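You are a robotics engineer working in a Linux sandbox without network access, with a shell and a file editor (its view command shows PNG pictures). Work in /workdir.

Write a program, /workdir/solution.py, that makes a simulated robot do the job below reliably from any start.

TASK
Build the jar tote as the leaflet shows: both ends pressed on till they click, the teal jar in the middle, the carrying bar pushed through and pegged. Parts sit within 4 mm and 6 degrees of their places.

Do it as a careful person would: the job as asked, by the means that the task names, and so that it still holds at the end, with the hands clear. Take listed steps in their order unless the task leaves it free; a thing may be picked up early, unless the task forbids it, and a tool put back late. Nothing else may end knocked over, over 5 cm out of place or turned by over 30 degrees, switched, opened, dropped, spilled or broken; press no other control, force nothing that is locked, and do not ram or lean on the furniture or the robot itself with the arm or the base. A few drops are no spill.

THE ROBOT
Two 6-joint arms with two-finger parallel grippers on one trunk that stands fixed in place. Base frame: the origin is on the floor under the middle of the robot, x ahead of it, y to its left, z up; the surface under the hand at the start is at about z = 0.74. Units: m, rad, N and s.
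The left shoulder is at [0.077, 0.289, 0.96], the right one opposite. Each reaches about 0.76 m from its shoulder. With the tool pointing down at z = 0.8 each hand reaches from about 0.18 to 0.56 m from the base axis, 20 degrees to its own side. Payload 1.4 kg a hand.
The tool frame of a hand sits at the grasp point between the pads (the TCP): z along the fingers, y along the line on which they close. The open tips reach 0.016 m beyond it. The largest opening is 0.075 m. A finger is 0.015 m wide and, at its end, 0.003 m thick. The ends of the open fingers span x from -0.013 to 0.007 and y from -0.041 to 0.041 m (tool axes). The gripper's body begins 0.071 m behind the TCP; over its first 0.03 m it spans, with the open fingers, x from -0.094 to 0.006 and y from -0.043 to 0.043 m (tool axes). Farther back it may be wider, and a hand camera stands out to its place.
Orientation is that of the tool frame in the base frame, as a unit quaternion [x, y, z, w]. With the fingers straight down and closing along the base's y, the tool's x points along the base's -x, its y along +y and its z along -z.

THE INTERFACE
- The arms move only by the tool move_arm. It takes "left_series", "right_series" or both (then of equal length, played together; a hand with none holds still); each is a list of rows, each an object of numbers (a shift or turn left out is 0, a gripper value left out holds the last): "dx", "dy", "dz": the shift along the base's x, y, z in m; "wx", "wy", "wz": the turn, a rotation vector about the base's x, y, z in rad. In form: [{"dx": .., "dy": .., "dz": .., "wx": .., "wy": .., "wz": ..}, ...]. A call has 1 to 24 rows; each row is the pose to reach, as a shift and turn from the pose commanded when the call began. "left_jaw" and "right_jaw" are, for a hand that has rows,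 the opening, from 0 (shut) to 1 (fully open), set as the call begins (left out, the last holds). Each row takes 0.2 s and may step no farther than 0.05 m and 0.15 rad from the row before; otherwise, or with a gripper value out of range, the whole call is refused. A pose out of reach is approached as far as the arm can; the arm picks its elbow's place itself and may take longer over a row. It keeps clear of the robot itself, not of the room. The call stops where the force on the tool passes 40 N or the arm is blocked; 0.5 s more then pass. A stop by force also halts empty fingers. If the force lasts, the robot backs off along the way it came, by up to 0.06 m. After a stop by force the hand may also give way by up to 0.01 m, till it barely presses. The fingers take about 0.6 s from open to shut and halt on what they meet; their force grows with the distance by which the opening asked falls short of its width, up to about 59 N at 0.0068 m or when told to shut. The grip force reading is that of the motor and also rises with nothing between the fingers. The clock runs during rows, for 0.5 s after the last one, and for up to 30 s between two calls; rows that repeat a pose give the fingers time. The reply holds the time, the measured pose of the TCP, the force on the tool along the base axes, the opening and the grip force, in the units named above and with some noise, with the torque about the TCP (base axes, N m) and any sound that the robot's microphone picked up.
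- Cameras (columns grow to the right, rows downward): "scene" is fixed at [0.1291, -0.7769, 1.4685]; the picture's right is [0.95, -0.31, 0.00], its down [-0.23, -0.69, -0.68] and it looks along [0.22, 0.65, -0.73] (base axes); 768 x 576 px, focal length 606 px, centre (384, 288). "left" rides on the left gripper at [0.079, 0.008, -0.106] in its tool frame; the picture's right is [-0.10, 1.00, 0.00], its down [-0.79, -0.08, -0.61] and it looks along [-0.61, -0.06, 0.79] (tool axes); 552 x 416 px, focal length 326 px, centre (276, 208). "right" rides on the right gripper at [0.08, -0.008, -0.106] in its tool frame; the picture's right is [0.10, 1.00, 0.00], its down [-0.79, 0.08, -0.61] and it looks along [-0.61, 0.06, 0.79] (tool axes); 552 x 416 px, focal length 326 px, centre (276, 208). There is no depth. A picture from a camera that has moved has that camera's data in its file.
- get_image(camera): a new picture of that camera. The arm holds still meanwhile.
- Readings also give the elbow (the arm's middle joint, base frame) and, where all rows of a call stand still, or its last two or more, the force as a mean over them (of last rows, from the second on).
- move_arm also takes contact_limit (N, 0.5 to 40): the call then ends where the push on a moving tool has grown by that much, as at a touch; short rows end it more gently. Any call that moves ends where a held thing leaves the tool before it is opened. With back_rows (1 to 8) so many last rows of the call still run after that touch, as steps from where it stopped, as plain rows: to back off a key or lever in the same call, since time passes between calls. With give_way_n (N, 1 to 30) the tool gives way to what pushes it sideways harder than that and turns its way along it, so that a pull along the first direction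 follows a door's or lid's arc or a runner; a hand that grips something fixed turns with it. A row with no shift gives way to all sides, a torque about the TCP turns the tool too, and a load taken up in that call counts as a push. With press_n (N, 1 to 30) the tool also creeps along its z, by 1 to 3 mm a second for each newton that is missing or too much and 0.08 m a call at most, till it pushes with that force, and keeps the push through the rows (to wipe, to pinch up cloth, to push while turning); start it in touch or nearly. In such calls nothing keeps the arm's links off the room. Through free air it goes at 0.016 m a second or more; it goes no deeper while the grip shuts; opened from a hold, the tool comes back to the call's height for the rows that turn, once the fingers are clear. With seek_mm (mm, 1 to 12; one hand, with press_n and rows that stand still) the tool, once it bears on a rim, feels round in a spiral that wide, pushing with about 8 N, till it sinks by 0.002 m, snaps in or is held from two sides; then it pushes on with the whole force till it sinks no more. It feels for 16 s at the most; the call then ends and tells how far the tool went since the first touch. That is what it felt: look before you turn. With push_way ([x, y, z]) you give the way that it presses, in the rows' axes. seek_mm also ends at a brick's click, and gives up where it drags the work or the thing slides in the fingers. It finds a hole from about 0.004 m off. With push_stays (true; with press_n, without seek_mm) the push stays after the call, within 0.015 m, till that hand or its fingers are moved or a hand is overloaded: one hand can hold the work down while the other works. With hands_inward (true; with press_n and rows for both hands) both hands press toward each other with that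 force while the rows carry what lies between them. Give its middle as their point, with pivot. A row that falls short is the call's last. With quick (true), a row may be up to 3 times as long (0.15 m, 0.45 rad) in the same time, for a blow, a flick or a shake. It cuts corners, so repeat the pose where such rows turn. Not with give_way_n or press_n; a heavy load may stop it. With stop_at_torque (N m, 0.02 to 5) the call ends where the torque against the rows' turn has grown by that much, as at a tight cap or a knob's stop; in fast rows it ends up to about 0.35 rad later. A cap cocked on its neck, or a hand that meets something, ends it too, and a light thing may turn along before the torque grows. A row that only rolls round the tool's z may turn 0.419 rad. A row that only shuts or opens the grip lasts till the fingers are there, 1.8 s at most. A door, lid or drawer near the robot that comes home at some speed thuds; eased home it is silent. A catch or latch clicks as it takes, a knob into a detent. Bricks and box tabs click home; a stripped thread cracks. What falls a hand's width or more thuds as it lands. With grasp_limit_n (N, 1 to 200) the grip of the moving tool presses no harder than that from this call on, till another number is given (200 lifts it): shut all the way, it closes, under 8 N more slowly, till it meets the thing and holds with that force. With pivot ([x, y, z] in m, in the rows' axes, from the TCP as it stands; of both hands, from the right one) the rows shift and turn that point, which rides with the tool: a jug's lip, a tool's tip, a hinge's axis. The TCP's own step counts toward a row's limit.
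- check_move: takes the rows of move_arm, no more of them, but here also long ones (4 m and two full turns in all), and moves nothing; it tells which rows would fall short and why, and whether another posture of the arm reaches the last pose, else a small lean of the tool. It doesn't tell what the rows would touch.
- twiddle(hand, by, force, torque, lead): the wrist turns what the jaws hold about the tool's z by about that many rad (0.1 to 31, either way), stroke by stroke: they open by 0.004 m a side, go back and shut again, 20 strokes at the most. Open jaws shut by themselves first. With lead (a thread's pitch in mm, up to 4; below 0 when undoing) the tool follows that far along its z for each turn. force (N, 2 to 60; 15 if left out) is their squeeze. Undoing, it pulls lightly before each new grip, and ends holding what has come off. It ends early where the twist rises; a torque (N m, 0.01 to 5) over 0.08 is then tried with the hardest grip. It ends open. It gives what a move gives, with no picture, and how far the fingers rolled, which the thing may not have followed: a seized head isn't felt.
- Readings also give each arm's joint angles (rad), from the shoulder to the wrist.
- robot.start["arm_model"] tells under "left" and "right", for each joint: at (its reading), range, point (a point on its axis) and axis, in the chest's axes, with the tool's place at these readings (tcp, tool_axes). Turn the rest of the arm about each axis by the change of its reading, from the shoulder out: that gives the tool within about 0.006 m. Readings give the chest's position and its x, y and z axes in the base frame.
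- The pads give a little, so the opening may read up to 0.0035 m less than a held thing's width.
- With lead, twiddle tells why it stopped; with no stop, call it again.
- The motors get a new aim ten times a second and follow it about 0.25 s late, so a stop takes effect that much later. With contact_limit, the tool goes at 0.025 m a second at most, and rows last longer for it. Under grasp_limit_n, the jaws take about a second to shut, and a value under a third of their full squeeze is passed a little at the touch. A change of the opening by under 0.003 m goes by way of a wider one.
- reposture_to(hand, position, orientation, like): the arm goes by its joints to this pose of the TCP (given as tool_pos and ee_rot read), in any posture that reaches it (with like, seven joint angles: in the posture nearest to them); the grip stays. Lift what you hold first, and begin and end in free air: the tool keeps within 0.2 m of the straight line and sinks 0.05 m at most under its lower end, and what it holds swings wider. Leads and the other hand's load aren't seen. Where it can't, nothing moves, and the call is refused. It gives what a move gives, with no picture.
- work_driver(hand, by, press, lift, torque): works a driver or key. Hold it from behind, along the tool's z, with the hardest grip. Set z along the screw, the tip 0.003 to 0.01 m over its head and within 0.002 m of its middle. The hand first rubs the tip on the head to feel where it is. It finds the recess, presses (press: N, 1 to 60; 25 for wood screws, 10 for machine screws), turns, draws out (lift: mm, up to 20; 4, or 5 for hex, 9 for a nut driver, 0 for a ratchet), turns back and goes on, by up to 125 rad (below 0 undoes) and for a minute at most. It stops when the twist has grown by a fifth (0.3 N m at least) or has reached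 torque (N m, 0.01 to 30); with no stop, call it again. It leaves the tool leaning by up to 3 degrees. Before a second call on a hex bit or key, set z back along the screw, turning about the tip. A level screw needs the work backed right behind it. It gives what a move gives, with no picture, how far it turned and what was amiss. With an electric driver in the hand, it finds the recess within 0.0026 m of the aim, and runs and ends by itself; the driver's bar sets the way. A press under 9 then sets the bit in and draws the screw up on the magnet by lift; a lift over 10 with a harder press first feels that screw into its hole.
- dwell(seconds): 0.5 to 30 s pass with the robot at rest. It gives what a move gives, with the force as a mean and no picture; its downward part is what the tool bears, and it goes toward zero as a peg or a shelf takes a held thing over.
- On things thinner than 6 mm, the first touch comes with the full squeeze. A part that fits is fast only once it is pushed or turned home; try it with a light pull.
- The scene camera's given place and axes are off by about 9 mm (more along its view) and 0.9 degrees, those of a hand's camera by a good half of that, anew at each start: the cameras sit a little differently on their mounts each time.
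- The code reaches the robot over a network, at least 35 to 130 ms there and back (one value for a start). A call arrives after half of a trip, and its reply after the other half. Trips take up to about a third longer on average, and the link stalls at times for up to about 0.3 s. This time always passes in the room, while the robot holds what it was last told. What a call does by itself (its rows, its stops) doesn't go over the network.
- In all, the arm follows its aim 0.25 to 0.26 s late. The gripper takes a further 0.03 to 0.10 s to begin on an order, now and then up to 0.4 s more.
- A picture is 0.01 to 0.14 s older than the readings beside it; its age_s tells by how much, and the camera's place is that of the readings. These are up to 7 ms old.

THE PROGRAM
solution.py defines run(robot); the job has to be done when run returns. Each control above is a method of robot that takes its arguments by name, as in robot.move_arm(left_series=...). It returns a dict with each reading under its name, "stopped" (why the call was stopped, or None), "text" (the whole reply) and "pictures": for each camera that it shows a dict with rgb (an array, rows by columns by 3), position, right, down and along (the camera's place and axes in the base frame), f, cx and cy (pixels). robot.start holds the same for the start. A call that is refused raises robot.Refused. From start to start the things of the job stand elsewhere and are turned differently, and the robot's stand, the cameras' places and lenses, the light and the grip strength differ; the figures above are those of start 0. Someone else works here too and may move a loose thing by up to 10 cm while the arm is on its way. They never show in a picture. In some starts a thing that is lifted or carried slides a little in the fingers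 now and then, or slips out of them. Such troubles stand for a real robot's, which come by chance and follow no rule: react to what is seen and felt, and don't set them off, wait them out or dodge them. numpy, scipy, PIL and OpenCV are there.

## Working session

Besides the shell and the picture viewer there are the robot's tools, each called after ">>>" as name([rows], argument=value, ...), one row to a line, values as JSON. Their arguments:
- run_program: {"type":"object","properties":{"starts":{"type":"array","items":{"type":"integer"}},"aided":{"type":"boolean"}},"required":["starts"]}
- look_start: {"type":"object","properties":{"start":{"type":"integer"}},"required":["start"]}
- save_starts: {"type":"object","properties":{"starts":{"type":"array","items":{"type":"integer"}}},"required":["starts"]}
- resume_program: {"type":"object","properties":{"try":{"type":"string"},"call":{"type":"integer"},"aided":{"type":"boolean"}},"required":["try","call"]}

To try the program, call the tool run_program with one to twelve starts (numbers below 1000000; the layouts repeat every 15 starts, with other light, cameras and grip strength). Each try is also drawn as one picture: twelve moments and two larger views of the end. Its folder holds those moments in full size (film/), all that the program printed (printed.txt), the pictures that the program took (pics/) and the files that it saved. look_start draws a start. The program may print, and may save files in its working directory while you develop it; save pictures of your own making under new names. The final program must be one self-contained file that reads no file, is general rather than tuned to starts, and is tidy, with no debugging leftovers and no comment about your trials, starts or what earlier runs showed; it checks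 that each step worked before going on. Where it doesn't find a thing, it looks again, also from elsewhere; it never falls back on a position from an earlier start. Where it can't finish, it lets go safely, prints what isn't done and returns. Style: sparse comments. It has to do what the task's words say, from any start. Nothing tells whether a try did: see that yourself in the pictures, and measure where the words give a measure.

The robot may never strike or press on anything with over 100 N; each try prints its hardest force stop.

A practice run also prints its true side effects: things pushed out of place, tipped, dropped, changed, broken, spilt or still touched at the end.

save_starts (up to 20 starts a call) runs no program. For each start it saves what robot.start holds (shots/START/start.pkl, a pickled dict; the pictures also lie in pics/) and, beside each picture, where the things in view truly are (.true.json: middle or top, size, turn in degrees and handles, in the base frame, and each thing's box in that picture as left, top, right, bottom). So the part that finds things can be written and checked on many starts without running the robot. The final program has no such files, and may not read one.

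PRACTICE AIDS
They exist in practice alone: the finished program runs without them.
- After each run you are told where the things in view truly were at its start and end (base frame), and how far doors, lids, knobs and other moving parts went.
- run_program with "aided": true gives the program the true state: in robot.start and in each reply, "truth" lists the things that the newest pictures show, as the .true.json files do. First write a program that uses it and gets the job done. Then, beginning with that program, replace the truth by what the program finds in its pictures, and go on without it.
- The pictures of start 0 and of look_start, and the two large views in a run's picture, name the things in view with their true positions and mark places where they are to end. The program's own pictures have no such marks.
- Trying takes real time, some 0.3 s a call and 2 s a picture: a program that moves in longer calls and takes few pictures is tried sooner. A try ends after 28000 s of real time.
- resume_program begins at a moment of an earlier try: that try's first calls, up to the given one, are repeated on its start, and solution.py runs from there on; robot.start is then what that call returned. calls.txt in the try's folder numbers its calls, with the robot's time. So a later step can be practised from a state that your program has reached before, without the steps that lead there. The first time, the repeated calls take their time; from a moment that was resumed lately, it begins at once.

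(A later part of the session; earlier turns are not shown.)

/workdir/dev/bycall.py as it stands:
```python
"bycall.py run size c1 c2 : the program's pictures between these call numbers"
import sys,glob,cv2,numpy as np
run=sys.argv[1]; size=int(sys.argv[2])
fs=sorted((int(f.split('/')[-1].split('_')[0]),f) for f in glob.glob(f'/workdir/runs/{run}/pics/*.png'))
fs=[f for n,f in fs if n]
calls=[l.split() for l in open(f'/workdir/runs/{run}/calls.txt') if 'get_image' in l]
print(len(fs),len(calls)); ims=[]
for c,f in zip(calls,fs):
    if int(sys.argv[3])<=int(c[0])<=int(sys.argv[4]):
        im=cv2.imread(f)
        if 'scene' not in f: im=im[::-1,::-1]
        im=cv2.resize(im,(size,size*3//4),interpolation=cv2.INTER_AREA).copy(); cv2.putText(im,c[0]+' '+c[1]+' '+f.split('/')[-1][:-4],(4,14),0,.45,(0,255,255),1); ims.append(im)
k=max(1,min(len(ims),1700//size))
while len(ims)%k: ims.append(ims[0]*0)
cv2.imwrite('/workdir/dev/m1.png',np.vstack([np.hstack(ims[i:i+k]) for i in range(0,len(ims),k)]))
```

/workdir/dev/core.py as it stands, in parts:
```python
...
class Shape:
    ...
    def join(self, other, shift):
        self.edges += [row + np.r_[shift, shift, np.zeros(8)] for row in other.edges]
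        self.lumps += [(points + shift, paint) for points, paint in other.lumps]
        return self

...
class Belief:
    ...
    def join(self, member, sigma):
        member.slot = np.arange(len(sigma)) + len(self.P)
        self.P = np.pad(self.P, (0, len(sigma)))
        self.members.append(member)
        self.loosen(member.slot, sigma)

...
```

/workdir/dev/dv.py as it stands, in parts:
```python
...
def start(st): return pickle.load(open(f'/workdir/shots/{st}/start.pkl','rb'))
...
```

>>> resume_program(try="061_start421", call=215)

```text
start 421: the program ran to its end; ended at 411 s after 1 calls; force stops 1, the hardest at 40 N; side effects: tt jar2 is still touched; picture: runs/062_start421/film.png
truly, at the start (base frame, m): tote floor middle [0.439, -0.076, 0.751], turned -82.0 degrees; turned peg middle [0.328, -0.275, 0.766], turned 73.0 degrees; turned peg middle [0.282, -0.466, 0.766], turned -100.0 degrees; side slat middle [0.576, -0.059, 0.754], turned -89.0 degrees; side slat middle [0.62, -0.039, 0.754], turned -92.0 degrees; side slat middle [0.294, 0.154, 0.754], turned 87.0 degrees; side slat middle [0.353, 0.271, 0.754], turned 94.0 degrees; painted jar middle [0.592, -0.336, 0.77], turned 25.0 degrees; painted jar middle [0.329, -0.33, 0.77], turned 2.0 degrees; painted jar middle [0.484, -0.337, 0.77], turned 36.0 degrees; carrying bar middle [0.463, -0.24, 0.748], turned 1.0 degrees; tote end middle [0.517, 0.255, 0.833], turned -53.0 degrees; tote end middle [0.559, 0.199, 0.833], turned -53.0 degrees; peg block middle [0.345, -0.405, 0.754], turned -90.0 degrees; small pink t-shirt middle [0.422, -0.606, 0.766]; slotted stand middle [0.538, 0.227, 0.758], turned -53.0 degrees
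truly, at the end (base frame, m): tote floor middle [0.439, -0.075, 0.751], turned -82.0 degrees; turned peg middle [0.328, -0.275, 0.766], turned 73.0 degrees; turned peg middle [0.282, -0.466, 0.766], turned -100.0 degrees; side slat middle [0.481, -0.069, 0.808], turned -82.0 degrees; side slat middle [0.397, -0.081, 0.808], turned -82.0 degrees; side slat middle [0.481, -0.069, 0.78], turned 98.0 degrees; side slat middle [0.397, -0.082, 0.78], turned -82.0 degrees; painted jar middle [0.592, -0.336, 0.77], turned 25.0 degrees; painted jar middle [0.329, -0.33, 0.77], turned 2.0 degrees; painted jar middle [0.485, -0.337, 0.77], turned 36.0 degrees; carrying bar middle [0.463, -0.24, 0.748], turned 1.0 degrees; tote end middle [0.455, -0.189, 0.838], turned -82.0 degrees; tote end middle [0.423, 0.038, 0.838], turned -82.0 degrees; peg block middle [0.345, -0.405, 0.754], turned -90.0 degrees; small pink t-shirt middle [0.422, -0.606, 0.766]; slotted stand middle [0.537, 0.228, 0.758], turned -53.0 degrees
time: 409.1
left_tool_pos: [0.2932, 0.3014, 1.0099]
left_ee_rot: [-0.02, 0.978, 0.001, 0.207]
left_force: [-0.8, 0.3, 0.2]
left_mean force: [0.62, 0.01, 0.61]
left_wrist_torque: [0.02, -0.02, -0.03]
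left_grip_width: 0.0272
left_grasp_force: 0.0
left_joint angles: [-0.007, -0.361, 0.0, 2.011, 1.073, 1.578, 0.033]
left_elbow: [-0.0098, 0.2987, 1.2075]
right_tool_pos: [0.4803, -0.3417, 0.8001]
right_ee_rot: [-0.375, 0.864, 0.143, 0.303]
right_force: [2.1, 0.3, -0.3]
right_mean force: [-0.34, -1.08, 3.03]
right_wrist_torque: [0.04, 0.01, -0.01]
right_grip_width: 0.042
right_grasp_force: 52.3
right_joint angles: [-0.25, 0.572, 0.0, 1.904, 0.314, 0.972, -0.96]
right_elbow: [0.218, -0.3393, 1.1805]
right joints allow a turn about the tool's z of: [3.142, -1.047]
chest position: [0.0, 0.0001, 0.9599]
chest axes: [[1.0, 0.0, 0.0], [0.0, 1.0, 0.0], [0.0, 0.0, 1.0]]
stops so far: 1, the hardest at 40 N
stopped in row 1 (right hand): the force on the tool passed its limit at 40 N (the readings are from after the stop); the commanded pose is now the measured one
time: 410.7
left_tool_pos: [0.2932, 0.3014, 1.0099]
left_ee_rot: [-0.02, 0.978, 0.001, 0.208]
left_force: [0.3, 0.0, -0.4]
left_mean force: [0.19, -0.19, -0.05]
left_wrist_torque: [0.02, 0.01, -0.01]
left_grip_width: 0.0272
left_grasp_force: 0.1
left_joint angles: [-0.007, -0.361, 0.0, 2.011, 1.073, 1.578, 0.033]
left_elbow: [-0.0141, 0.3011, 1.2084]
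right_tool_pos: [0.4802, -0.342, 0.8]
right_ee_rot: [-0.375, 0.864, 0.143, 0.303]
right_force: [0.9, -0.7, 0.6]
right_mean force: [0.47, -0.59, 0.4]
right_wrist_torque: [0.03, 0.03, 0.03]
right_grip_width: 0.042
right_grasp_force: 52.2
right_joint angles: [-0.251, 0.572, 0.0, 1.904, 0.314, 0.972, -0.962]
right_elbow: [0.2181, -0.3408, 1.182]
chest position: [0.0, 0.0001, 0.9599]
chest axes: [[1.0, 0.0, 0.0], [0.0, 1.0, 0.0], [0.0, 0.0, 1.0]]
stops so far: 1, the hardest at 40 N
```

```bash
cd /workdir; cp final_061.py solution.py
```

```text
(no output)
```

View /workdir/dev/m3.png

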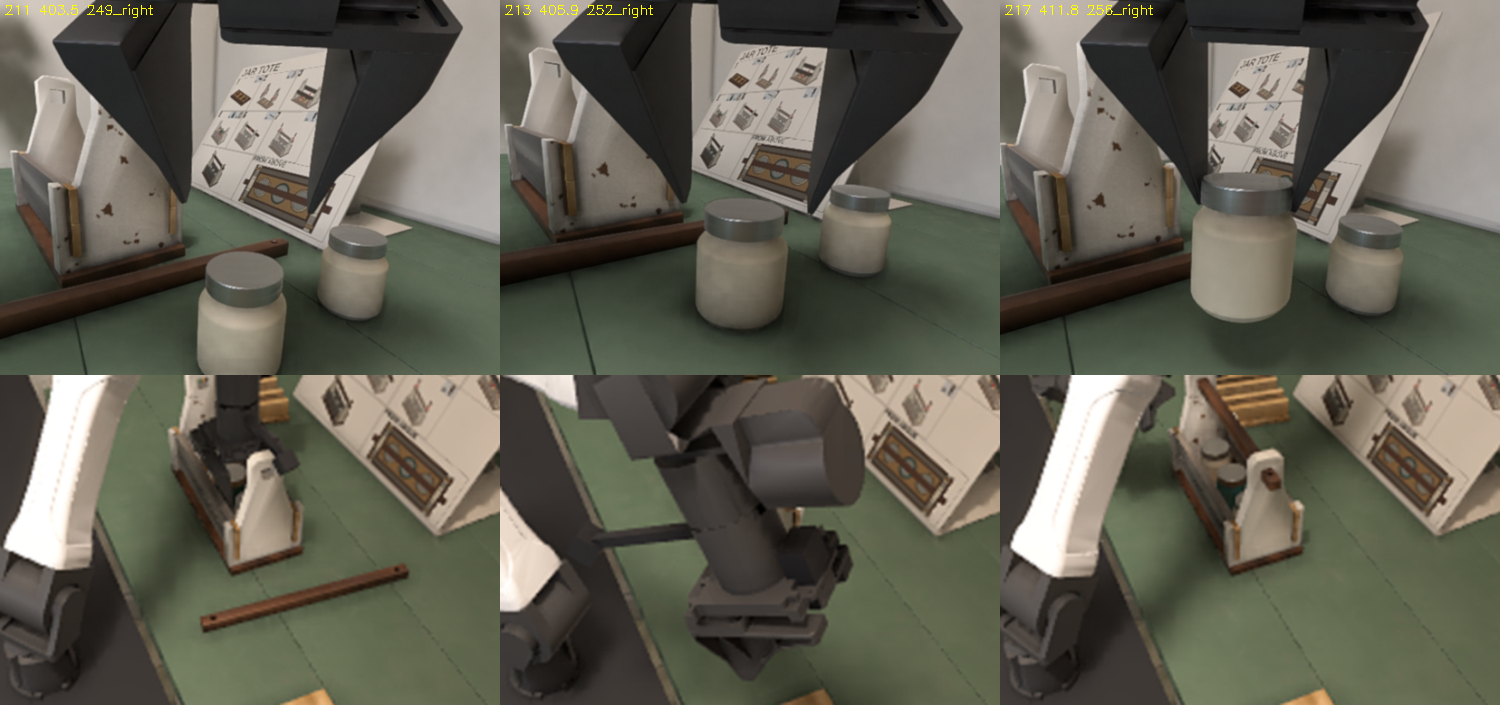

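```bash
cd /workdir; cmp solution.py final_061.py && echo same
```

```text
same
```

>>> run_program(starts=[430,431,432,433,434,435,436,437,438,439,440,441])

```text
start 430: the program ran to its end; ended at 162 s after 76 calls; force stops 0; side effects: none; picture: runs/063_start430/film.png
truly, at the start (base frame, m): tote floor middle [0.422, -0.079, 0.751], turned -91.0 degrees; turned peg middle [0.296, -0.146, 0.766], turned 76.0 degrees; turned peg middle [0.299, -0.476, 0.766], turned -126.0 degrees; side slat middle [0.552, -0.05, 0.754], turned 93.0 degrees; side slat middle [0.616, -0.087, 0.754], turned -95.0 degrees; side slat middle [0.287, 0.134, 0.754], turned -93.0 degrees; side slat middle [0.354, 0.225, 0.754], turned -87.0 degrees; painted jar middle [0.57, -0.322, 0.77], turned 25.0 degrees; painted jar middle [0.34, -0.313, 0.77], turned 63.0 degrees; painted jar middle [0.452, -0.367, 0.77], turned -31.0 degrees; carrying bar middle [0.505, -0.246, 0.748], turned 1.0 degrees; tote end middle [0.524, 0.238, 0.833], turned -62.0 degrees; tote end middle [0.557, 0.176, 0.833], turned -62.0 degrees; slotted stand middle [0.54, 0.207, 0.758], turned -62.0 degrees; peg block middle [0.345, -0.405, 0.754], turned -90.0 degrees
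truly, at the end (base frame, m): tote floor middle [0.422, -0.076, 0.751], turned -91.0 degrees; turned peg middle [0.296, -0.146, 0.766], turned 76.0 degrees; turned peg middle [0.299, -0.476, 0.766], turned -126.0 degrees; side slat middle [0.552, -0.05, 0.754], turned 93.0 degrees; side slat middle [0.616, -0.087, 0.754], turned -95.0 degrees; side slat middle [0.287, 0.134, 0.754], turned -93.0 degrees; side slat middle [0.354, 0.225, 0.754], turned -87.0 degrees; painted jar middle [0.57, -0.322, 0.77], turned 25.0 degrees; painted jar middle [0.34, -0.313, 0.77], turned 63.0 degrees; painted jar middle [0.452, -0.367, 0.77], turned -31.0 degrees; carrying bar middle [0.505, -0.246, 0.748], turned 1.0 degrees; tote end middle [0.42, -0.191, 0.838], turned -91.0 degrees; tote end middle [0.556, 0.176, 0.833], turned -62.0 degrees; peg block middle [0.345, -0.405, 0.754], turned -90.0 degrees; small pink t-shirt middle [0.422, -0.606, 0.766]; slotted stand middle [0.54, 0.207, 0.758], turned -62.0 degrees
Setback: the right arm was stopped: out of reach.
Setback: the right arm was stopped: out of reach.
Setback: the right arm was stopped: out of reach.
Setback: the right arm was stopped: out of reach.
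Setback: the right arm was stopped: out of reach.
Setback: the right arm was stopped: out of reach.
Setback: the right arm was stopped: out of reach.
Setback: the right arm was stopped: out of reach.
Setback: the right arm was stopped: out of reach.
Setback: the left arm was stopped: stopped in row 4 (left hand): the held thing left the tool; the commanded pose is now the measured one.
Not done: end, lower slat, lower slat, upper slat, upper slat, jar, teal jar, jar, bar's first end, peg, peg

start 431: the program ran to its end; ended at 908 s after 441 calls; force stops 0; side effects: none; picture: runs/063_start431/film.png
truly, at the start (base frame, m): tote floor middle [0.401, 0.033, 0.751], turned -97.0 degrees; turned peg middle [0.248, -0.145, 0.766], turned 28.0 degrees; turned peg middle [0.233, -0.411, 0.766], turned 166.0 degrees; side slat middle [0.414, -0.141, 0.754], turned 0.0 degrees; side slat middle [0.562, 0.055, 0.754], turned -79.0 degrees; side slat middle [0.382, 0.306, 0.754], turned 111.0 degrees; side slat middle [0.253, 0.121, 0.754], turned -85.0 degrees; painted jar middle [0.44, -0.263, 0.77], turned -113.0 degrees; painted jar middle [0.249, -0.286, 0.77], turned 173.0 degrees; painted jar middle [0.347, -0.263, 0.77], turned -135.0 degrees; carrying bar middle [0.4, -0.195, 0.748], turned 0.0 degrees; tote end middle [0.518, 0.308, 0.833], turned -84.0 degrees; tote end middle [0.525, 0.238, 0.833], turned -84.0 degrees; peg block middle [0.295, -0.355, 0.754], turned -90.0 degrees; slotted stand middle [0.521, 0.273, 0.758], turned -84.0 degrees; leaflet middle [0.713, -0.032, 0.873], turned -91.0 degrees
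truly, at the end (base frame, m): tote floor middle [0.401, 0.03, 0.751], turned -97.0 degrees; turned peg middle [0.415, 0.16, 0.91], turned 44.0 degrees; turned peg middle [0.386, -0.1, 0.91], turned -15.0 degrees; side slat middle [0.443, 0.026, 0.808], turned 83.0 degrees; side slat middle [0.359, 0.034, 0.808], turned -97.0 degrees; side slat middle [0.358, 0.035, 0.78], turned 83.0 degrees; side slat middle [0.444, 0.025, 0.78], turned -96.0 degrees; painted jar middle [0.41, 0.098, 0.782], turned 18.0 degrees; painted jar middle [0.403, 0.032, 0.782], turned 116.0 degrees; painted jar middle [0.394, -0.037, 0.782], turned 53.0 degrees; carrying bar middle [0.401, 0.03, 0.897], turned -96.0 degrees; tote end middle [0.414, 0.145, 0.838], turned -97.0 degrees; tote end middle [0.388, -0.084, 0.838], turned -96.0 degrees; peg block middle [0.295, -0.355, 0.754], turned -90.0 degrees; small pink t-shirt middle [0.372, -0.556, 0.766]; slotted stand middle [0.521, 0.273, 0.758], turned -84.0 degrees
The tote is built.

start 432: the program ran to its end; ended at 969 s after 487 calls; force stops 0; side effects: none; picture: runs/063_start432/film.png
truly, at the start (base frame, m): tote floor middle [0.319, 0.024, 0.751], turned -113.0 degrees; turned peg middle [0.283, -0.411, 0.766], turned 26.0 degrees; turned peg middle [0.278, -0.313, 0.766], turned -93.0 degrees; side slat middle [0.476, 0.023, 0.754], turned -79.0 degrees; side slat middle [0.586, 0.013, 0.754], turned -89.0 degrees; side slat middle [0.27, 0.322, 0.754], turned 87.0 degrees; side slat middle [0.456, 0.37, 0.754], turned -180.0 degrees; painted jar middle [0.49, -0.283, 0.77], turned -35.0 degrees; painted jar middle [0.283, -0.261, 0.77], turned -168.0 degrees; painted jar middle [0.374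, -0.267, 0.77], turned -22.0 degrees; carrying bar middle [0.376, -0.147, 0.748], turned -2.0 degrees; tote end middle [0.411, 0.289, 0.833], turned -88.0 degrees; tote end middle [0.414, 0.219, 0.833], turned -88.0 degrees; slotted stand middle [0.413, 0.254, 0.758], turned -88.0 degrees; peg block middle [0.295, -0.355, 0.754], turned -90.0 degrees; leaflet middle [0.711, -0.024, 0.873], turned -89.0 degrees
truly, at the end (base frame, m): tote floor middle [0.319, 0.025, 0.751], turned -113.0 degrees; turned peg middle [0.268, -0.097, 0.91], turned 49.0 degrees; turned peg middle [0.371, 0.145, 0.91], turned -102.0 degrees; side slat middle [0.358, 0.008, 0.78], turned -113.0 degrees; side slat middle [0.358, 0.008, 0.808], turned -113.0 degrees; side slat middle [0.279, 0.041, 0.808], turned 67.0 degrees; painted jar middle [0.346, 0.088, 0.782], turned 91.0 degrees; painted jar middle [0.318, 0.024, 0.782], turned -48.0 degrees; painted jar middle [0.293, -0.038, 0.782], turned 134.0 degrees; carrying bar middle [0.32, 0.025, 0.897], turned 67.0 degrees; tote end middle [0.364, 0.131, 0.838], turned -113.0 degrees; tote end middle [0.274, -0.081, 0.838], turned -113.0 degrees; slotted stand middle [0.413, 0.254, 0.758], turned -88.0 degrees; peg block middle [0.295, -0.355, 0.754], turned -90.0 degrees; small pink t-shirt middle [0.372, -0.556, 0.766]
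Setback: the jar is not where it was.
The tote is built.

start 433: the program ran to its end; ended at 978 s after 486 calls; force stops 0; side effects: none; picture: runs/063_start433/film.png
truly, at the start (base frame, m): tote floor middle [0.414, -0.052, 0.751], turned -96.0 degrees; turned peg middle [0.318, -0.104, 0.766], turned 61.0 degrees; turned peg middle [0.269, -0.244, 0.766], turned -54.0 degrees; side slat middle [0.512, -0.026, 0.754], turned 93.0 degrees; side slat middle [0.594, 0.042, 0.754], turned -80.0 degrees; side slat middle [0.311, 0.169, 0.754], turned 93.0 degrees; side slat middle [0.367, 0.233, 0.754], turned -85.0 degrees; painted jar middle [0.524, -0.309, 0.77], turned 27.0 degrees; painted jar middle [0.32, -0.307, 0.77], turned 12.0 degrees; painted jar middle [0.417, -0.315, 0.77], turned 2.0 degrees; carrying bar middle [0.461, -0.239, 0.748], turned -4.0 degrees; tote end middle [0.48, 0.252, 0.833], turned -96.0 degrees; tote end middle [0.473, 0.182, 0.833], turned -96.0 degrees; slotted stand middle [0.477, 0.217, 0.758], turned -96.0 degrees; peg block middle [0.345, -0.405, 0.754], turned -90.0 degrees
truly, at the end (base frame, m): tote floor middle [0.412, -0.045, 0.751], turned -97.0 degrees; turned peg middle [0.397, -0.177, 0.91], turned 88.0 degrees; turned peg middle [0.428, 0.084, 0.91], turned -67.0 degrees; side slat middle [0.369, -0.04, 0.808], turned 83.0 degrees; side slat middle [0.454, -0.05, 0.808], turned -97.0 degrees; side slat middle [0.454, -0.051, 0.78], turned 83.0 degrees; side slat middle [0.369, -0.04, 0.78], turned -97.0 degrees; painted jar middle [0.419, 0.021, 0.782], turned 138.0 degrees; painted jar middle [0.412, -0.045, 0.782], turned 35.0 degrees; painted jar middle [0.402, -0.113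, 0.782], turned -6.0 degrees; carrying bar middle [0.412, -0.046, 0.897], turned -97.0 degrees; tote end middle [0.425, 0.069, 0.838], turned -97.0 degrees; tote end middle [0.398, -0.159, 0.838], turned -97.0 degrees; peg block middle [0.345, -0.405, 0.754], turned -90.0 degrees; slotted stand middle [0.476, 0.214, 0.758], turned -96.0 degrees; small pink t-shirt middle [0.422, -0.606, 0.766]
The tote is built.

start 434: the program ran to its end; ended at 1131 s after 527 calls; force stops 0; side effects: none; picture: runs/063_start434/film.png
truly, at the start (base frame, m): tote floor middle [0.422, -0.08, 0.751], turned -90.0 degrees; turned peg middle [0.35, -0.337, 0.766], turned 25.0 degrees; turned peg middle [0.399, -0.284, 0.766], turned 71.0 degrees; side slat middle [0.304, -0.05, 0.754], turned 91.0 degrees; side slat middle [0.522, -0.068, 0.754], turned -82.0 degrees; side slat middle [0.302, 0.252, 0.754], turned -94.0 degrees; side slat middle [0.443, 0.25, 0.754], turned 100.0 degrees; painted jar middle [0.544, -0.342, 0.77], turned 20.0 degrees; painted jar middle [0.296, -0.294, 0.77], turned -91.0 degrees; painted jar middle [0.462, -0.36, 0.77], turned -34.0 degrees; carrying bar middle [0.45, -0.245, 0.748], turned 0.0 degrees; tote end middle [0.567, 0.265, 0.833], turned -86.0 degrees; tote end middle [0.572, 0.195, 0.833], turned -86.0 degrees; slotted stand middle [0.57, 0.23, 0.758], turned -86.0 degrees; peg block middle [0.345, -0.405, 0.754], turned -90.0 degrees; leaflet middle [0.714, -0.1, 0.873], turned -89.0 degrees
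truly, at the end (base frame, m): tote floor middle [0.42, -0.08, 0.751], turned -90.0 degrees; turned peg middle [0.419, -0.211, 0.91], turned 173.0 degrees; turned peg middle [0.42, 0.052, 0.91], turned 178.0 degrees; side slat middle [0.463, -0.08, 0.78], turned 90.0 degrees; side slat middle [0.463, -0.079, 0.808], turned 90.0 degrees; side slat middle [0.377, -0.08, 0.78], turned 90.0 degrees; side slat middle [0.377, -0.08, 0.808], turned 90.0 degrees; painted jar middle [0.418, -0.149, 0.782], turned -144.0 degrees; painted jar middle [0.421, -0.079, 0.782], turned -87.0 degrees; painted jar middle [0.421, -0.012, 0.782], turned 25.0 degrees; carrying bar middle [0.42, -0.08, 0.897], turned -90.0 degrees; tote end middle [0.419, -0.195, 0.838], turned -90.0 degrees; tote end middle [0.42, 0.035, 0.838], turned -90.0 degrees; peg block middle [0.345, -0.405, 0.754], turned -90.0 degrees; small pink t-shirt middle [0.422, -0.606, 0.766]; slotted stand middle [0.57, 0.23, 0.758], turned -86.0 degrees
Setback: the right arm was stopped: stopped in row 10 (right hand): the held thing left the tool; the commanded pose is now the measured one.
The tote is built.

start 435: the program ran to its end; ended at 922 s after 454 calls; force stops 0; side effects: none; picture: runs/063_start435/film.png
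truly, at the start (base frame, m): tote floor middle [0.384, -0.024, 0.751], turned -91.0 degrees; turned peg middle [0.24, -0.507, 0.766], turned 113.0 degrees; turned peg middle [0.31, -0.492, 0.766], turned 152.0 degrees; side slat middle [0.481, -0.038, 0.754], turned -93.0 degrees; side slat middle [0.293, 0.004, 0.754], turned -90.0 degrees; side slat middle [0.237, 0.205, 0.754], turned -94.0 degrees; side slat middle [0.396, 0.268, 0.754], turned 96.0 degrees; painted jar middle [0.447, -0.324, 0.77], turned -41.0 degrees; painted jar middle [0.257, -0.313, 0.77], turned 3.0 degrees; painted jar middle [0.33, -0.315, 0.77], turned -101.0 degrees; carrying bar middle [0.402, -0.235, 0.748], turned -5.0 degrees; tote end middle [0.519, 0.258, 0.833], turned -99.0 degrees; tote end middle [0.508, 0.189, 0.833], turned -99.0 degrees; peg block middle [0.295, -0.405, 0.754], turned -90.0 degrees; small pink t-shirt middle [0.372, -0.606, 0.766]; slotted stand middle [0.513, 0.224, 0.758], turned -99.0 degrees
truly, at the end (base frame, m): tote floor middle [0.383, -0.024, 0.751], turned -91.0 degrees; turned peg middle [0.381, -0.155, 0.91], turned -176.0 degrees; turned peg middle [0.386, 0.107, 0.91], turned -131.0 degrees; side slat middle [0.426, -0.025, 0.808], turned -91.0 degrees; side slat middle [0.34, -0.022, 0.78], turned -91.0 degrees; side slat middle [0.426, -0.025, 0.78], turned -91.0 degrees; side slat middle [0.34, -0.023, 0.808], turned 89.0 degrees; painted jar middle [0.383, 0.045, 0.782], turned 110.0 degrees; painted jar middle [0.383, -0.023, 0.782], turned -36.0 degrees; painted jar middle [0.381, -0.091, 0.782], turned 99.0 degrees; carrying bar middle [0.383, -0.024, 0.897], turned -91.0 degrees; tote end middle [0.385, 0.091, 0.838],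 turned -91.0 degrees; tote end middle [0.382, -0.139, 0.838], turned -91.0 degrees; peg block middle [0.295, -0.405, 0.754], turned -90.0 degrees; small pink t-shirt middle [0.372, -0.606, 0.766]; slotted stand middle [0.513, 0.224, 0.758], turned -99.0 degrees
The tote is built.

start 436: the program ran to its end; ended at 930 s after 482 calls; force stops 0; side effects: none; picture: runs/063_start436/film.png
truly, at the start (base frame, m): tote floor middle [0.439, -0.076, 0.751], turned -82.0 degrees; turned peg middle [0.328, -0.275, 0.766], turned 73.0 degrees; turned peg middle [0.282, -0.466, 0.766], turned -100.0 degrees; side slat middle [0.576, -0.059, 0.754], turned -89.0 degrees; side slat middle [0.62, -0.039, 0.754], turned -92.0 degrees; side slat middle [0.294, 0.154, 0.754], turned 87.0 degrees; side slat middle [0.353, 0.271, 0.754], turned 94.0 degrees; painted jar middle [0.592, -0.336, 0.77], turned 25.0 degrees; painted jar middle [0.329, -0.33, 0.77], turned 2.0 degrees; painted jar middle [0.484, -0.337, 0.77], turned 36.0 degrees; carrying bar middle [0.463, -0.24, 0.748], turned 1.0 degrees; tote end middle [0.517, 0.255, 0.833], turned -53.0 degrees; tote end middle [0.559, 0.199, 0.833], turned -53.0 degrees; peg block middle [0.345, -0.405, 0.754], turned -90.0 degrees; slotted stand middle [0.538, 0.227, 0.758], turned -53.0 degrees
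truly, at the end (base frame, m): tote floor middle [0.439, -0.075, 0.751], turned -83.0 degrees; turned peg middle [0.424, 0.055, 0.91], turned 86.0 degrees; turned peg middle [0.456, -0.205, 0.91], turned 75.0 degrees; side slat middle [0.482, -0.069, 0.78], turned -83.0 degrees; side slat middle [0.481, -0.07, 0.808], turned -83.0 degrees; side slat middle [0.396, -0.08, 0.78], turned 97.0 degrees; side slat middle [0.396, -0.08, 0.808], turned -83.0 degrees; painted jar middle [0.448, -0.143, 0.782], turned 3.0 degrees; painted jar middle [0.44, -0.075, 0.782], turned -42.0 degrees; painted jar middle [0.432, -0.009, 0.782], turned 179.0 degrees; carrying bar middle [0.44, -0.075, 0.897], turned -83.0 degrees; tote end middle [0.453, -0.189, 0.838], turned -83.0 degrees; tote end middle [0.425, 0.039, 0.838], turned -83.0 degrees; peg block middle [0.345, -0.405, 0.754], turned -90.0 degrees; small pink t-shirt middle [0.422, -0.606, 0.766]; slotted stand middle [0.537, 0.228, 0.758], turned -53.0 degrees
The tote is built.

start 437: the program ran to its end; ended at 885 s after 450 calls; force stops 0; side effects: none; picture: runs/063_start437/film.png
truly, at the start (base frame, m): tote floor middle [0.411, -0.065, 0.751], turned -98.0 degrees; turned peg middle [0.264, -0.322, 0.766], turned 137.0 degrees; turned peg middle [0.299, -0.486, 0.766], turned 41.0 degrees; side slat middle [0.526, -0.049, 0.754], turned -81.0 degrees; side slat middle [0.597, -0.046, 0.754], turned -86.0 degrees; side slat middle [0.279, 0.177, 0.754], turned -92.0 degrees; side slat middle [0.421, 0.22, 0.754], turned -83.0 degrees; painted jar middle [0.506, -0.341, 0.77], turned 32.0 degrees; painted jar middle [0.321, -0.298, 0.77], turned 6.0 degrees; painted jar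 middle [0.421, -0.304, 0.77], turned -2.0 degrees; carrying bar middle [0.464, -0.24, 0.748], turned 0.0 degrees; tote end middle [0.53, 0.246, 0.833], turned -72.0 degrees; tote end middle [0.552, 0.179, 0.833], turned -72.0 degrees; peg block middle [0.345, -0.405, 0.754], turned -90.0 degrees; slotted stand middle [0.541, 0.213, 0.758], turned -72.0 degrees
truly, at the end (base frame, m): tote floor middle [0.411, -0.064, 0.751], turned -98.0 degrees; turned peg middle [0.429, 0.065, 0.91], turned 110.0 degrees; turned peg middle [0.393, -0.196, 0.91], turned 93.0 degrees; side slat middle [0.454, -0.07, 0.78], turned -98.0 degrees; side slat middle [0.454, -0.07, 0.808], turned -98.0 degrees; side slat middle [0.369, -0.058, 0.78], turned -98.0 degrees; side slat middle [0.369, -0.058, 0.808], turned -98.0 degrees; painted jar middle [0.402, -0.132, 0.782], turned 60.0 degrees; painted jar middle [0.411, -0.064, 0.782], turned 2.0 degrees; painted jar middle [0.421, 0.003, 0.782], turned 117.0 degrees; carrying bar middle [0.411, -0.066, 0.897], turned -98.0 degrees; tote end middle [0.426, 0.05, 0.838], turned -98.0 degrees; tote end middle [0.395, -0.178, 0.838], turned -98.0 degrees; peg block middle [0.345, -0.405, 0.754], turned -90.0 degrees; small pink t-shirt middle [0.422, -0.606, 0.766]; slotted stand middle [0.541, 0.213, 0.758], turned -72.0 degrees
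The tote is built.

start 438: the program ran to its end; ended at 947 s after 482 calls; force stops 0; side effects: none; picture: runs/063_start438/film.png
truly, at the start (base frame, m): tote floor middle [0.454, -0.069, 0.751], turned -87.0 degrees; turned peg middle [0.329, -0.458, 0.766], turned 49.0 degrees; turned peg middle [0.348, -0.393, 0.772], turned 9.0 degrees; side slat middle [0.555, -0.078, 0.754], turned -86.0 degrees; side slat middle [0.599, -0.042, 0.754], turned -87.0 degrees; side slat middle [0.326, 0.135, 0.754], turned 102.0 degrees; side slat middle [0.532, 0.343, 0.754], turned -14.0 degrees; painted jar middle [0.561, -0.305, 0.77], turned 49.0 degrees; painted jar middle [0.331, -0.308, 0.77], turned -32.0 degrees; painted jar middle [0.445, -0.321, 0.77], turned 31.0 degrees; carrying bar middle [0.418, -0.243, 0.748], turned 1.0 degrees; tote end middle [0.555, 0.226, 0.833], turned -107.0 degrees; tote end middle [0.534, 0.16, 0.833], turned -107.0 degrees; peg block middle [0.322, -0.397, 0.754], turned -81.0 degrees; slotted stand middle [0.545, 0.193, 0.758], turned -107.0 degrees; leaflet middle [0.741, -0.157, 0.873], turned -87.0 degrees
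truly, at the end (base frame, m): tote floor middle [0.453, -0.069, 0.751], turned -87.0 degrees; turned peg middle [0.445, 0.063, 0.91], turned 116.0 degrees; turned peg middle [0.46, -0.2, 0.91], turned 63.0 degrees; side slat middle [0.41, -0.07, 0.808], turned -87.0 degrees; side slat middle [0.496, -0.065, 0.808], turned -87.0 degrees; side slat middle [0.496, -0.065, 0.78], turned 93.0 degrees; side slat middle [0.41, -0.071, 0.78], turned -87.0 degrees; painted jar middle [0.457, -0.135, 0.782], turned -102.0 degrees; painted jar middle [0.452, -0.069, 0.782], turned -44.0 degrees; painted jar middle [0.45, -0.002, 0.782], turned 171.0 degrees; carrying bar middle [0.453, -0.068, 0.897], turned 93.0 degrees; tote end middle [0.447, 0.046, 0.838], turned -87.0 degrees; tote end middle [0.46, -0.183, 0.838], turned -87.0 degrees; peg block middle [0.323, -0.397, 0.754], turned -81.0 degrees; small pink t-shirt middle [0.422, -0.606, 0.766]; slotted stand middle [0.542, 0.189, 0.758], turned -107.0 degrees
Setback: the bar is not where it was.
Setback: the bar is not where it was.
The tote is built.

start 439: the program ran to its end; ended at 938 s after 471 calls; force stops 0; side effects: none; picture: runs/063_start439/film.png
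truly, at the start (base frame, m): tote floor middle [0.384, 0.016, 0.751], turned -128.0 degrees; turned peg middle [0.266, -0.309, 0.766], turned 137.0 degrees; turned peg middle [0.273, -0.195, 0.766], turned 57.0 degrees; side slat middle [0.551, 0.039, 0.754], turned -83.0 degrees; side slat middle [0.596, 0.052, 0.754], turned -90.0 degrees; side slat middle [0.301, 0.316, 0.754], turned -82.0 degrees; side slat middle [0.417, 0.303, 0.754], turned -93.0 degrees; painted jar middle [0.51, -0.255, 0.77], turned -29.0 degrees; painted jar middle [0.327, -0.214, 0.77], turned -10.0 degrees; painted jar middle [0.406, -0.233, 0.77], turned -2.0 degrees; carrying bar middle [0.45, -0.146, 0.748], turned -1.0 degrees; tote end middle [0.521, 0.389, 0.833], turned -92.0 degrees; tote end middle [0.519, 0.319, 0.833], turned -92.0 degrees; peg block middle [0.345, -0.305, 0.754], turned -90.0 degrees; slotted stand middle [0.52, 0.354, 0.758], turned -92.0 degrees
truly, at the end (base frame, m): tote floor middle [0.384, 0.016, 0.751], turned -128.0 degrees; turned peg middle [0.304, -0.088, 0.91], turned 100.0 degrees; turned peg middle [0.466, 0.118, 0.91], turned -176.0 degrees; side slat middle [0.418, -0.011, 0.808], turned -128.0 degrees; side slat middle [0.351, 0.043, 0.808], turned -128.0 degrees; side slat middle [0.35, 0.043, 0.78], turned 52.0 degrees; side slat middle [0.418, -0.01, 0.78], turned -128.0 degrees; painted jar middle [0.427, 0.069, 0.782], turned 57.0 degrees; painted jar middle [0.384, 0.016, 0.782], turned -55.0 degrees; painted jar middle [0.343, -0.037, 0.782], turned 137.0 degrees; carrying bar middle [0.385, 0.015, 0.897], turned -128.0 degrees; tote end middle [0.455, 0.106, 0.838], turned -128.0 degrees; tote end middle [0.313, -0.075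, 0.838], turned -128.0 degrees; small pink t-shirt middle [0.422, -0.506, 0.766]; peg block middle [0.345, -0.305, 0.754], turned -90.0 degrees; slotted stand middle [0.52, 0.354, 0.758], turned -92.0 degrees
The tote is built.

start 440: the program ran to its end; ended at 889 s after 432 calls; force stops 0; side effects: none; picture: runs/063_start440/film.png
truly, at the start (base frame, m): tote floor middle [0.443, 0.0, 0.751], turned 85.0 degrees; turned peg middle [0.26, -0.102, 0.766], turned -31.0 degrees; turned peg middle [0.326, -0.102, 0.766], turned -88.0 degrees; side slat middle [0.547, -0.019, 0.754], turned -91.0 degrees; side slat middle [0.593, 0.04, 0.754], turned -86.0 degrees; side slat middle [0.32, 0.291, 0.754], turned -90.0 degrees; side slat middle [0.354, 0.331, 0.754], turned 92.0 degrees; painted jar middle [0.517, -0.261, 0.77], turned 152.0 degrees; painted jar middle [0.317, -0.278, 0.77], turned 114.0 degrees; painted jar middle [0.43, -0.247, 0.77], turned -84.0 degrees; carrying bar middle [0.477, -0.174, 0.748], turned -2.0 degrees; tote end middle [0.503, 0.318, 0.833], turned -102.0 degrees; tote end middle [0.488, 0.25, 0.833], turned -102.0 degrees; peg block middle [0.345, -0.355, 0.754], turned -90.0 degrees; slotted stand middle [0.496, 0.284, 0.758], turned -102.0 degrees
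truly, at the end (base frame, m): tote floor middle [0.443, 0.0, 0.751], turned 85.0 degrees; turned peg middle [0.455, 0.129, 0.91], turned -1.0 degrees; turned peg middle [0.43, -0.133, 0.91], turned -93.0 degrees; side slat middle [0.399, 0.004, 0.808], turned -95.0 degrees; side slat middle [0.486, -0.004, 0.808], turned -95.0 degrees; side slat middle [0.4, 0.004, 0.78], turned 85.0 degrees; carrying bar middle [0.443, -0.003, 0.897], turned -95.0 degrees; tote end middle [0.433, -0.115, 0.838], turned 85.0 degrees; tote end middle [0.453, 0.114, 0.838], turned -95.0 degrees; peg block middle [0.345, -0.355, 0.754], turned -90.0 degrees; slotted stand middle [0.496, 0.284, 0.758], turned -102.0 degrees; small pink t-shirt middle [0.422, -0.556, 0.766]
The tote is built.

start 441: the program ran to its end; ended at 939 s after 476 calls; force stops 0; side effects: none; picture: runs/063_start441/film.png
truly, at the start (base frame, m): tote floor middle [0.411, -0.039, 0.751], turned -88.0 degrees; turned peg middle [0.303, -0.434, 0.772], turned -88.0 degrees; turned peg middle [0.276, -0.116, 0.766], turned -175.0 degrees; side slat middle [0.515, -0.064, 0.754], turned -88.0 degrees; side slat middle [0.585, -0.037, 0.754], turned -94.0 degrees; side slat middle [0.292, 0.061, 0.754], turned -82.0 degrees; side slat middle [0.431, 0.275, 0.754], turned 103.0 degrees; painted jar middle [0.524, -0.344, 0.77], turned 28.0 degrees; painted jar middle [0.297, -0.328, 0.77], turned 0.0 degrees; painted jar middle [0.388, -0.311, 0.77], turned 3.0 degrees; carrying bar middle [0.436, -0.241, 0.748], turned 1.0 degrees; tote end middle [0.579, 0.259, 0.833], turned -102.0 degrees; tote end middle [0.564, 0.19, 0.833], turned -102.0 degrees; peg block middle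 [0.321, -0.41, 0.754], turned -103.0 degrees; slotted stand middle [0.572, 0.225, 0.758], turned -102.0 degrees; leaflet middle [0.734, -0.134, 0.873], turned -85.0 degrees
truly, at the end (base frame, m): tote floor middle [0.41, -0.039, 0.751], turned -88.0 degrees; turned peg middle [0.414, -0.171, 0.91], turned -34.0 degrees; turned peg middle [0.406, 0.091, 0.91], turned -172.0 degrees; side slat middle [0.453, -0.037, 0.78], turned -88.0 degrees; side slat middle [0.453, -0.038, 0.808], turned -88.0 degrees; side slat middle [0.367, -0.04, 0.78], turned -88.0 degrees; side slat middle [0.367, -0.04, 0.808], turned -88.0 degrees; painted jar middle [0.407, 0.03, 0.782], turned -150.0 degrees; painted jar middle [0.411, -0.039, 0.782], turned 79.0 degrees; painted jar middle [0.411, -0.108, 0.782], turned -110.0 degrees; carrying bar middle [0.41, -0.04, 0.897], turned -88.0 degrees; tote end middle [0.407, 0.076, 0.838], turned -88.0 degrees; tote end middle [0.414, -0.154, 0.838], turned -88.0 degrees; peg block middle [0.321, -0.409, 0.754], turned -104.0 degrees; small pink t-shirt middle [0.422, -0.606, 0.766]; slotted stand middle [0.572, 0.224, 0.758], turned -102.0 degrees
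Setback: the right arm was stopped: stopped in row 13 (right hand): the held thing left the tool; the commanded pose is now the measured one.
The tote is built.
```

```bash
cd /workdir; awk '{d=$2-p; p=$2; printf "%s:%s:%.1f ", $1, substr($4,1,1), d} END {print ""}' runs/063_start430/calls.txt | fold -w 220; python dev/bycall.py 063_start430 330 25 76
```

```text
1:m:3.5 2:m:3.2 3:g:0.0 4:m:5.0 5:g:0.1 6:m:4.6 7:g:0.0 8:g:1.4 9:m:5.3 10:g:0.0 11:m:3.0 12:g:0.0 13:m:2.8 14:g:0.1 15:m:3.8 16:m:3.6 17:g:0.0 18:m:3.2 19:g:0.1 20:m:3.5 21:g:0.0 22:m:3.6 23:g:0.1 24:m:2.6 25:g:0.0 26:m
:2.6 27:g:0.0 28:m:4.6 29:g:0.1 30:m:2.3 31:g:0.0 32:m:2.4 33:m:1.7 34:m:2.8 35:g:0.0 36:m:5.0 37:m:2.8 38:g:0.0 39:m:2.1 40:g:0.0 41:m:7.8 42:m:4.6 43:m:4.5 44:m:0.8 45:g:0.0 46:m:1.9 47:m:1.6 48:m:1.7 49:g:0.1 50:m:2.2
 51:m:1.2 52:m:1.1 53:m:1.2 54:m:2.6 55:m:2.1 56:m:0.8 57:m:1.7 58:m:0.8 59:g:0.1 60:g:0.2 61:m:2.9 62:m:2.2 63:m:2.1 64:m:2.4 65:m:2.9 66:m:3.3 67:m:2.5 68:m:2.4 69:m:2.4 70:m:1.4 71:m:6.7 72:m:2.6 73:m:4.9 74:m:4.6 75:
m:4.5 76:m:1.0 
22 22
```

View /workdir/dev/m1.png

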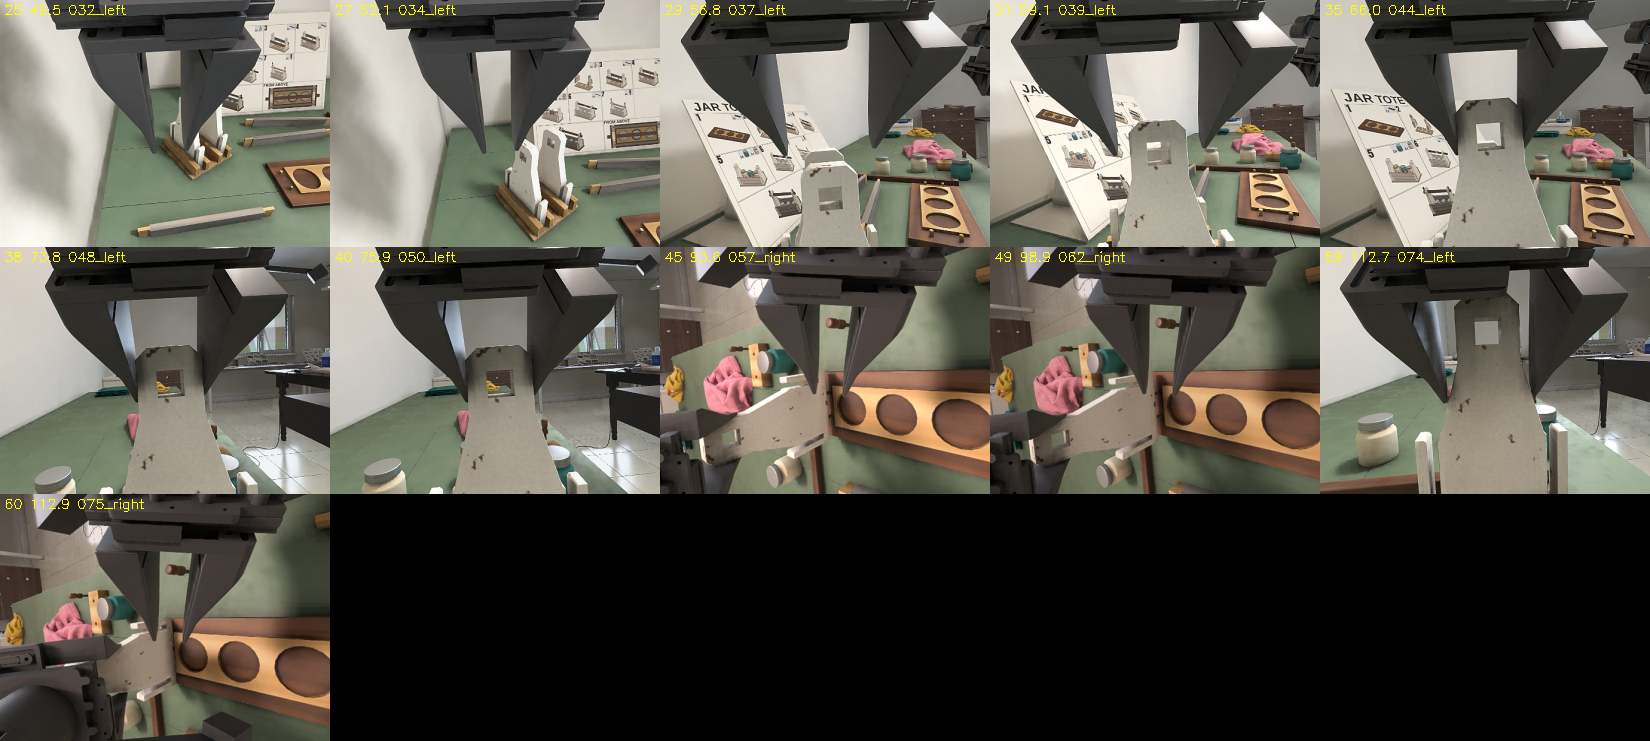

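```bash
cd /workdir; cat > solution.py <<'E'
def show(r):
    print(" | ".join(l for l in r["text"].split("\n") if not any(w in l for w in ("torque", "elbow:", "chest", "allow", "mean"))))
def run(robot):
    show(robot.start)
E
```

```text
(no output)
```

>>> resume_program(try="063_start430", call=54)

```text
start 430: the program ran to its end; ended at 107 s after 0 calls; force stops 0; side effects: tt end0 is still touched; picture: runs/064_start430/film.png
truly, at the start (base frame, m): tote floor middle [0.422, -0.079, 0.751], turned -91.0 degrees; turned peg middle [0.296, -0.146, 0.766], turned 76.0 degrees; turned peg middle [0.299, -0.476, 0.766], turned -126.0 degrees; side slat middle [0.552, -0.05, 0.754], turned 93.0 degrees; side slat middle [0.616, -0.087, 0.754], turned -95.0 degrees; side slat middle [0.287, 0.134, 0.754], turned -93.0 degrees; side slat middle [0.354, 0.225, 0.754], turned -87.0 degrees; painted jar middle [0.57, -0.322, 0.77], turned 25.0 degrees; painted jar middle [0.34, -0.313, 0.77], turned 63.0 degrees; painted jar middle [0.452, -0.367, 0.77], turned -31.0 degrees; carrying bar middle [0.505, -0.246, 0.748], turned 1.0 degrees; tote end middle [0.524, 0.238, 0.833], turned -62.0 degrees; tote end middle [0.557, 0.176, 0.833], turned -62.0 degrees; slotted stand middle [0.54, 0.207, 0.758], turned -62.0 degrees; peg block middle [0.345, -0.405, 0.754], turned -90.0 degrees
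truly, at the end (base frame, m): tote floor middle [0.423, -0.076, 0.754], turned -91.0 degrees; turned peg middle [0.296, -0.146, 0.766], turned 76.0 degrees; turned peg middle [0.299, -0.476, 0.766], turned -126.0 degrees; side slat middle [0.552, -0.05, 0.754], turned 93.0 degrees; side slat middle [0.616, -0.087, 0.754], turned -95.0 degrees; side slat middle [0.287, 0.134, 0.754], turned -93.0 degrees; side slat middle [0.354, 0.225, 0.754], turned -87.0 degrees; painted jar middle [0.57, -0.322, 0.77], turned 25.0 degrees; painted jar middle [0.34, -0.313, 0.77], turned 63.0 degrees; painted jar middle [0.452, -0.367, 0.77], turned -31.0 degrees; carrying bar middle [0.505, -0.246, 0.748], turned 1.0 degrees; tote end middle [0.421, -0.193, 0.838], turned -91.0 degrees; tote end middle [0.556, 0.176, 0.833], turned -62.0 degrees; peg block middle [0.345, -0.405, 0.754], turned -90.0 degrees; slotted stand middle [0.54, 0.207, 0.758], turned -62.0 degrees; leaflet middle [0.775, -0.042, 0.873], turned -90.0 degrees
time: 107.2 | left_tool_pos: [0.4224, -0.1869, 0.9013] | left_ee_rot: [0.654, 0.632, -0.305, 0.283] | left_force: [-4.2, 5.5, 4.4] | left_grip_width: 0.0434 | left_grasp_force: 58.8 | left_joint angles: [0.813, 0.974, 0.0, 0.866, 0.628, 0.99, -0.581] | right_tool_pos: [0.3551, -0.0634, 0.8879] | right_ee_rot: [0.87, 0.053, 0.359, 0.333] | right_force: [0.0, -1.5, 1.2] | right_grip_width: 0.0199 | right_grasp_force: 0.0 | right_joint angles: [1.115, 0.63, 0.0, 1.845, 1.028, 2.552, -1.951] | heard: snap
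```

>>> resume_program(try="063_start430", call=61)

```text
start 430: the program ran to its end; ended at 116 s after 0 calls; force stops 0; side effects: tt end0 is still touched; picture: runs/065_start430/film.png
truly, at the start (base frame, m): tote floor middle [0.422, -0.079, 0.751], turned -91.0 degrees; turned peg middle [0.296, -0.146, 0.766], turned 76.0 degrees; turned peg middle [0.299, -0.476, 0.766], turned -126.0 degrees; side slat middle [0.552, -0.05, 0.754], turned 93.0 degrees; side slat middle [0.616, -0.087, 0.754], turned -95.0 degrees; side slat middle [0.287, 0.134, 0.754], turned -93.0 degrees; side slat middle [0.354, 0.225, 0.754], turned -87.0 degrees; painted jar middle [0.57, -0.322, 0.77], turned 25.0 degrees; painted jar middle [0.34, -0.313, 0.77], turned 63.0 degrees; painted jar middle [0.452, -0.367, 0.77], turned -31.0 degrees; carrying bar middle [0.505, -0.246, 0.748], turned 1.0 degrees; tote end middle [0.524, 0.238, 0.833], turned -62.0 degrees; tote end middle [0.557, 0.176, 0.833], turned -62.0 degrees; slotted stand middle [0.54, 0.207, 0.758], turned -62.0 degrees; peg block middle [0.345, -0.405, 0.754], turned -90.0 degrees
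truly, at the end (base frame, m): tote floor middle [0.422, -0.076, 0.751], turned -91.0 degrees; turned peg middle [0.296, -0.146, 0.766], turned 76.0 degrees; turned peg middle [0.299, -0.476, 0.766], turned -126.0 degrees; side slat middle [0.552, -0.05, 0.754], turned 93.0 degrees; side slat middle [0.616, -0.087, 0.754], turned -95.0 degrees; side slat middle [0.287, 0.134, 0.754], turned -93.0 degrees; side slat middle [0.354, 0.225, 0.754], turned -87.0 degrees; painted jar middle [0.57, -0.322, 0.77], turned 25.0 degrees; painted jar middle [0.34, -0.313, 0.77], turned 63.0 degrees; painted jar middle [0.452, -0.367, 0.77], turned -31.0 degrees; carrying bar middle [0.505, -0.246, 0.748], turned 1.0 degrees; tote end middle [0.42, -0.191, 0.838], turned -91.0 degrees; tote end middle [0.556, 0.176, 0.833], turned -62.0 degrees; peg block middle [0.345, -0.405, 0.754], turned -90.0 degrees; slotted stand middle [0.54, 0.207, 0.758], turned -62.0 degrees; leaflet middle [0.775, -0.042, 0.873], turned -90.0 degrees
time: 115.8 | left_tool_pos: [0.4218, -0.1777, 0.8668] | left_ee_rot: [0.651, 0.648, -0.295, 0.265] | left_force: [2.9, -0.7, 6.4] | left_grip_width: 0.0606 | left_grasp_force: 7.0 | left_joint angles: [0.81, 0.993, 0.0, 0.942, 0.579, 1.012, -0.579] | right_tool_pos: [0.3552, -0.0632, 0.8879] | right_ee_rot: [0.87, 0.052, 0.359, 0.333] | right_force: [0.4, -1.2, 1.0] | right_grip_width: 0.0199 | right_grasp_force: 0.0 | right_joint angles: [1.115, 0.63, 0.0, 1.845, 1.028, 2.552, -1.951] | right hand out of reach, approached as far as the arm can: row 2 (row 2: the arm would meet the other arm; short by 0.007 m and 0.017 rad)
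```

```bash
cd /workdir; cp final_061.py solution.py; grep -h -o "row [0-9]* .\{0,20\}out of reach.\{0,260\}\|.\{0,100\}out of reach.\{0,200\}" runs/05[017]_*/live.txt | grep -v TROUBLE | sort | uniq | head -6 | cut -c1-330
```

```text
(no output)
```

```bash
cd /workdir; grep -h -o "approached as far as the arm can.\{0,200\}" runs/0*/live.txt runs/0*/printed.txt | sed 's/approached as far as the arm can//' | cut -c1-170 | sort | uniq | awk 'NR%2==1' | head -24; grep -n "^import\|^from" src/*.py; grep -n "def stepped" -A4 src/a_math.py; grep -n "def gap" -A3 src/a_math.py;  grep -n "def unit" -A3 src/a_math.py; cat > solution.py <<'E'
def run(robot):
    print(robot.start["left_tool_pos"], robot.start["left_force"], robot.start["text"].split("\n")[-1])
E
```

```text
: row 1 (row 1: joint 4 at its end (1 is at the shoulder); short by 0.008 m and 0.0 rad)']
: row 2 (row 2: the arm would meet the other arm; short by 0.007 m and 0.017 rad)
: row 7 (row 7: the arm would meet the robot's body; short by 0.021 m and 0.105 rad)", "right joints allow a turn about the tool's z of: [0.0, -1.92]"]
src/a_math.py:2:import functools
src/a_math.py:3:import itertools
src/a_math.py:4:from collections import namedtuple
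src/a_math.py:5:from contextlib import suppress
src/a_math.py:7:import cv2
src/a_math.py:8:import numpy as np
src/a_math.py:9:from scipy.sparse.csgraph import dijkstra
src/a_math.py:10:from scipy.spatial import ConvexHull, KDTree
src/a_math.py:11:from scipy.spatial.distance import cdist
src/a_math.py:12:from scipy.spatial.transform import Rotation
96:def stepped(T, step):
97-    return pose(T[:3, 3] + step[:3], rot(step[3:]) @ T[:3, :3])
98-
99-
100-def adjoint(T):
91:def gap(A, B):
92-    """Shift and turn from pose A to pose B, along the axes of their common frame."""
93-    return np.concatenate([B[:3, 3] - A[:3, 3], rotvec(B[:3, :3] @ A[:3, :3].T)])
94-
27:def unit(v):
28-    v = np.asarray(v, float)
29-    return v / np.maximum(np.linalg.norm(v, axis=-1, keepdims=True), 1e-12)
30-
```

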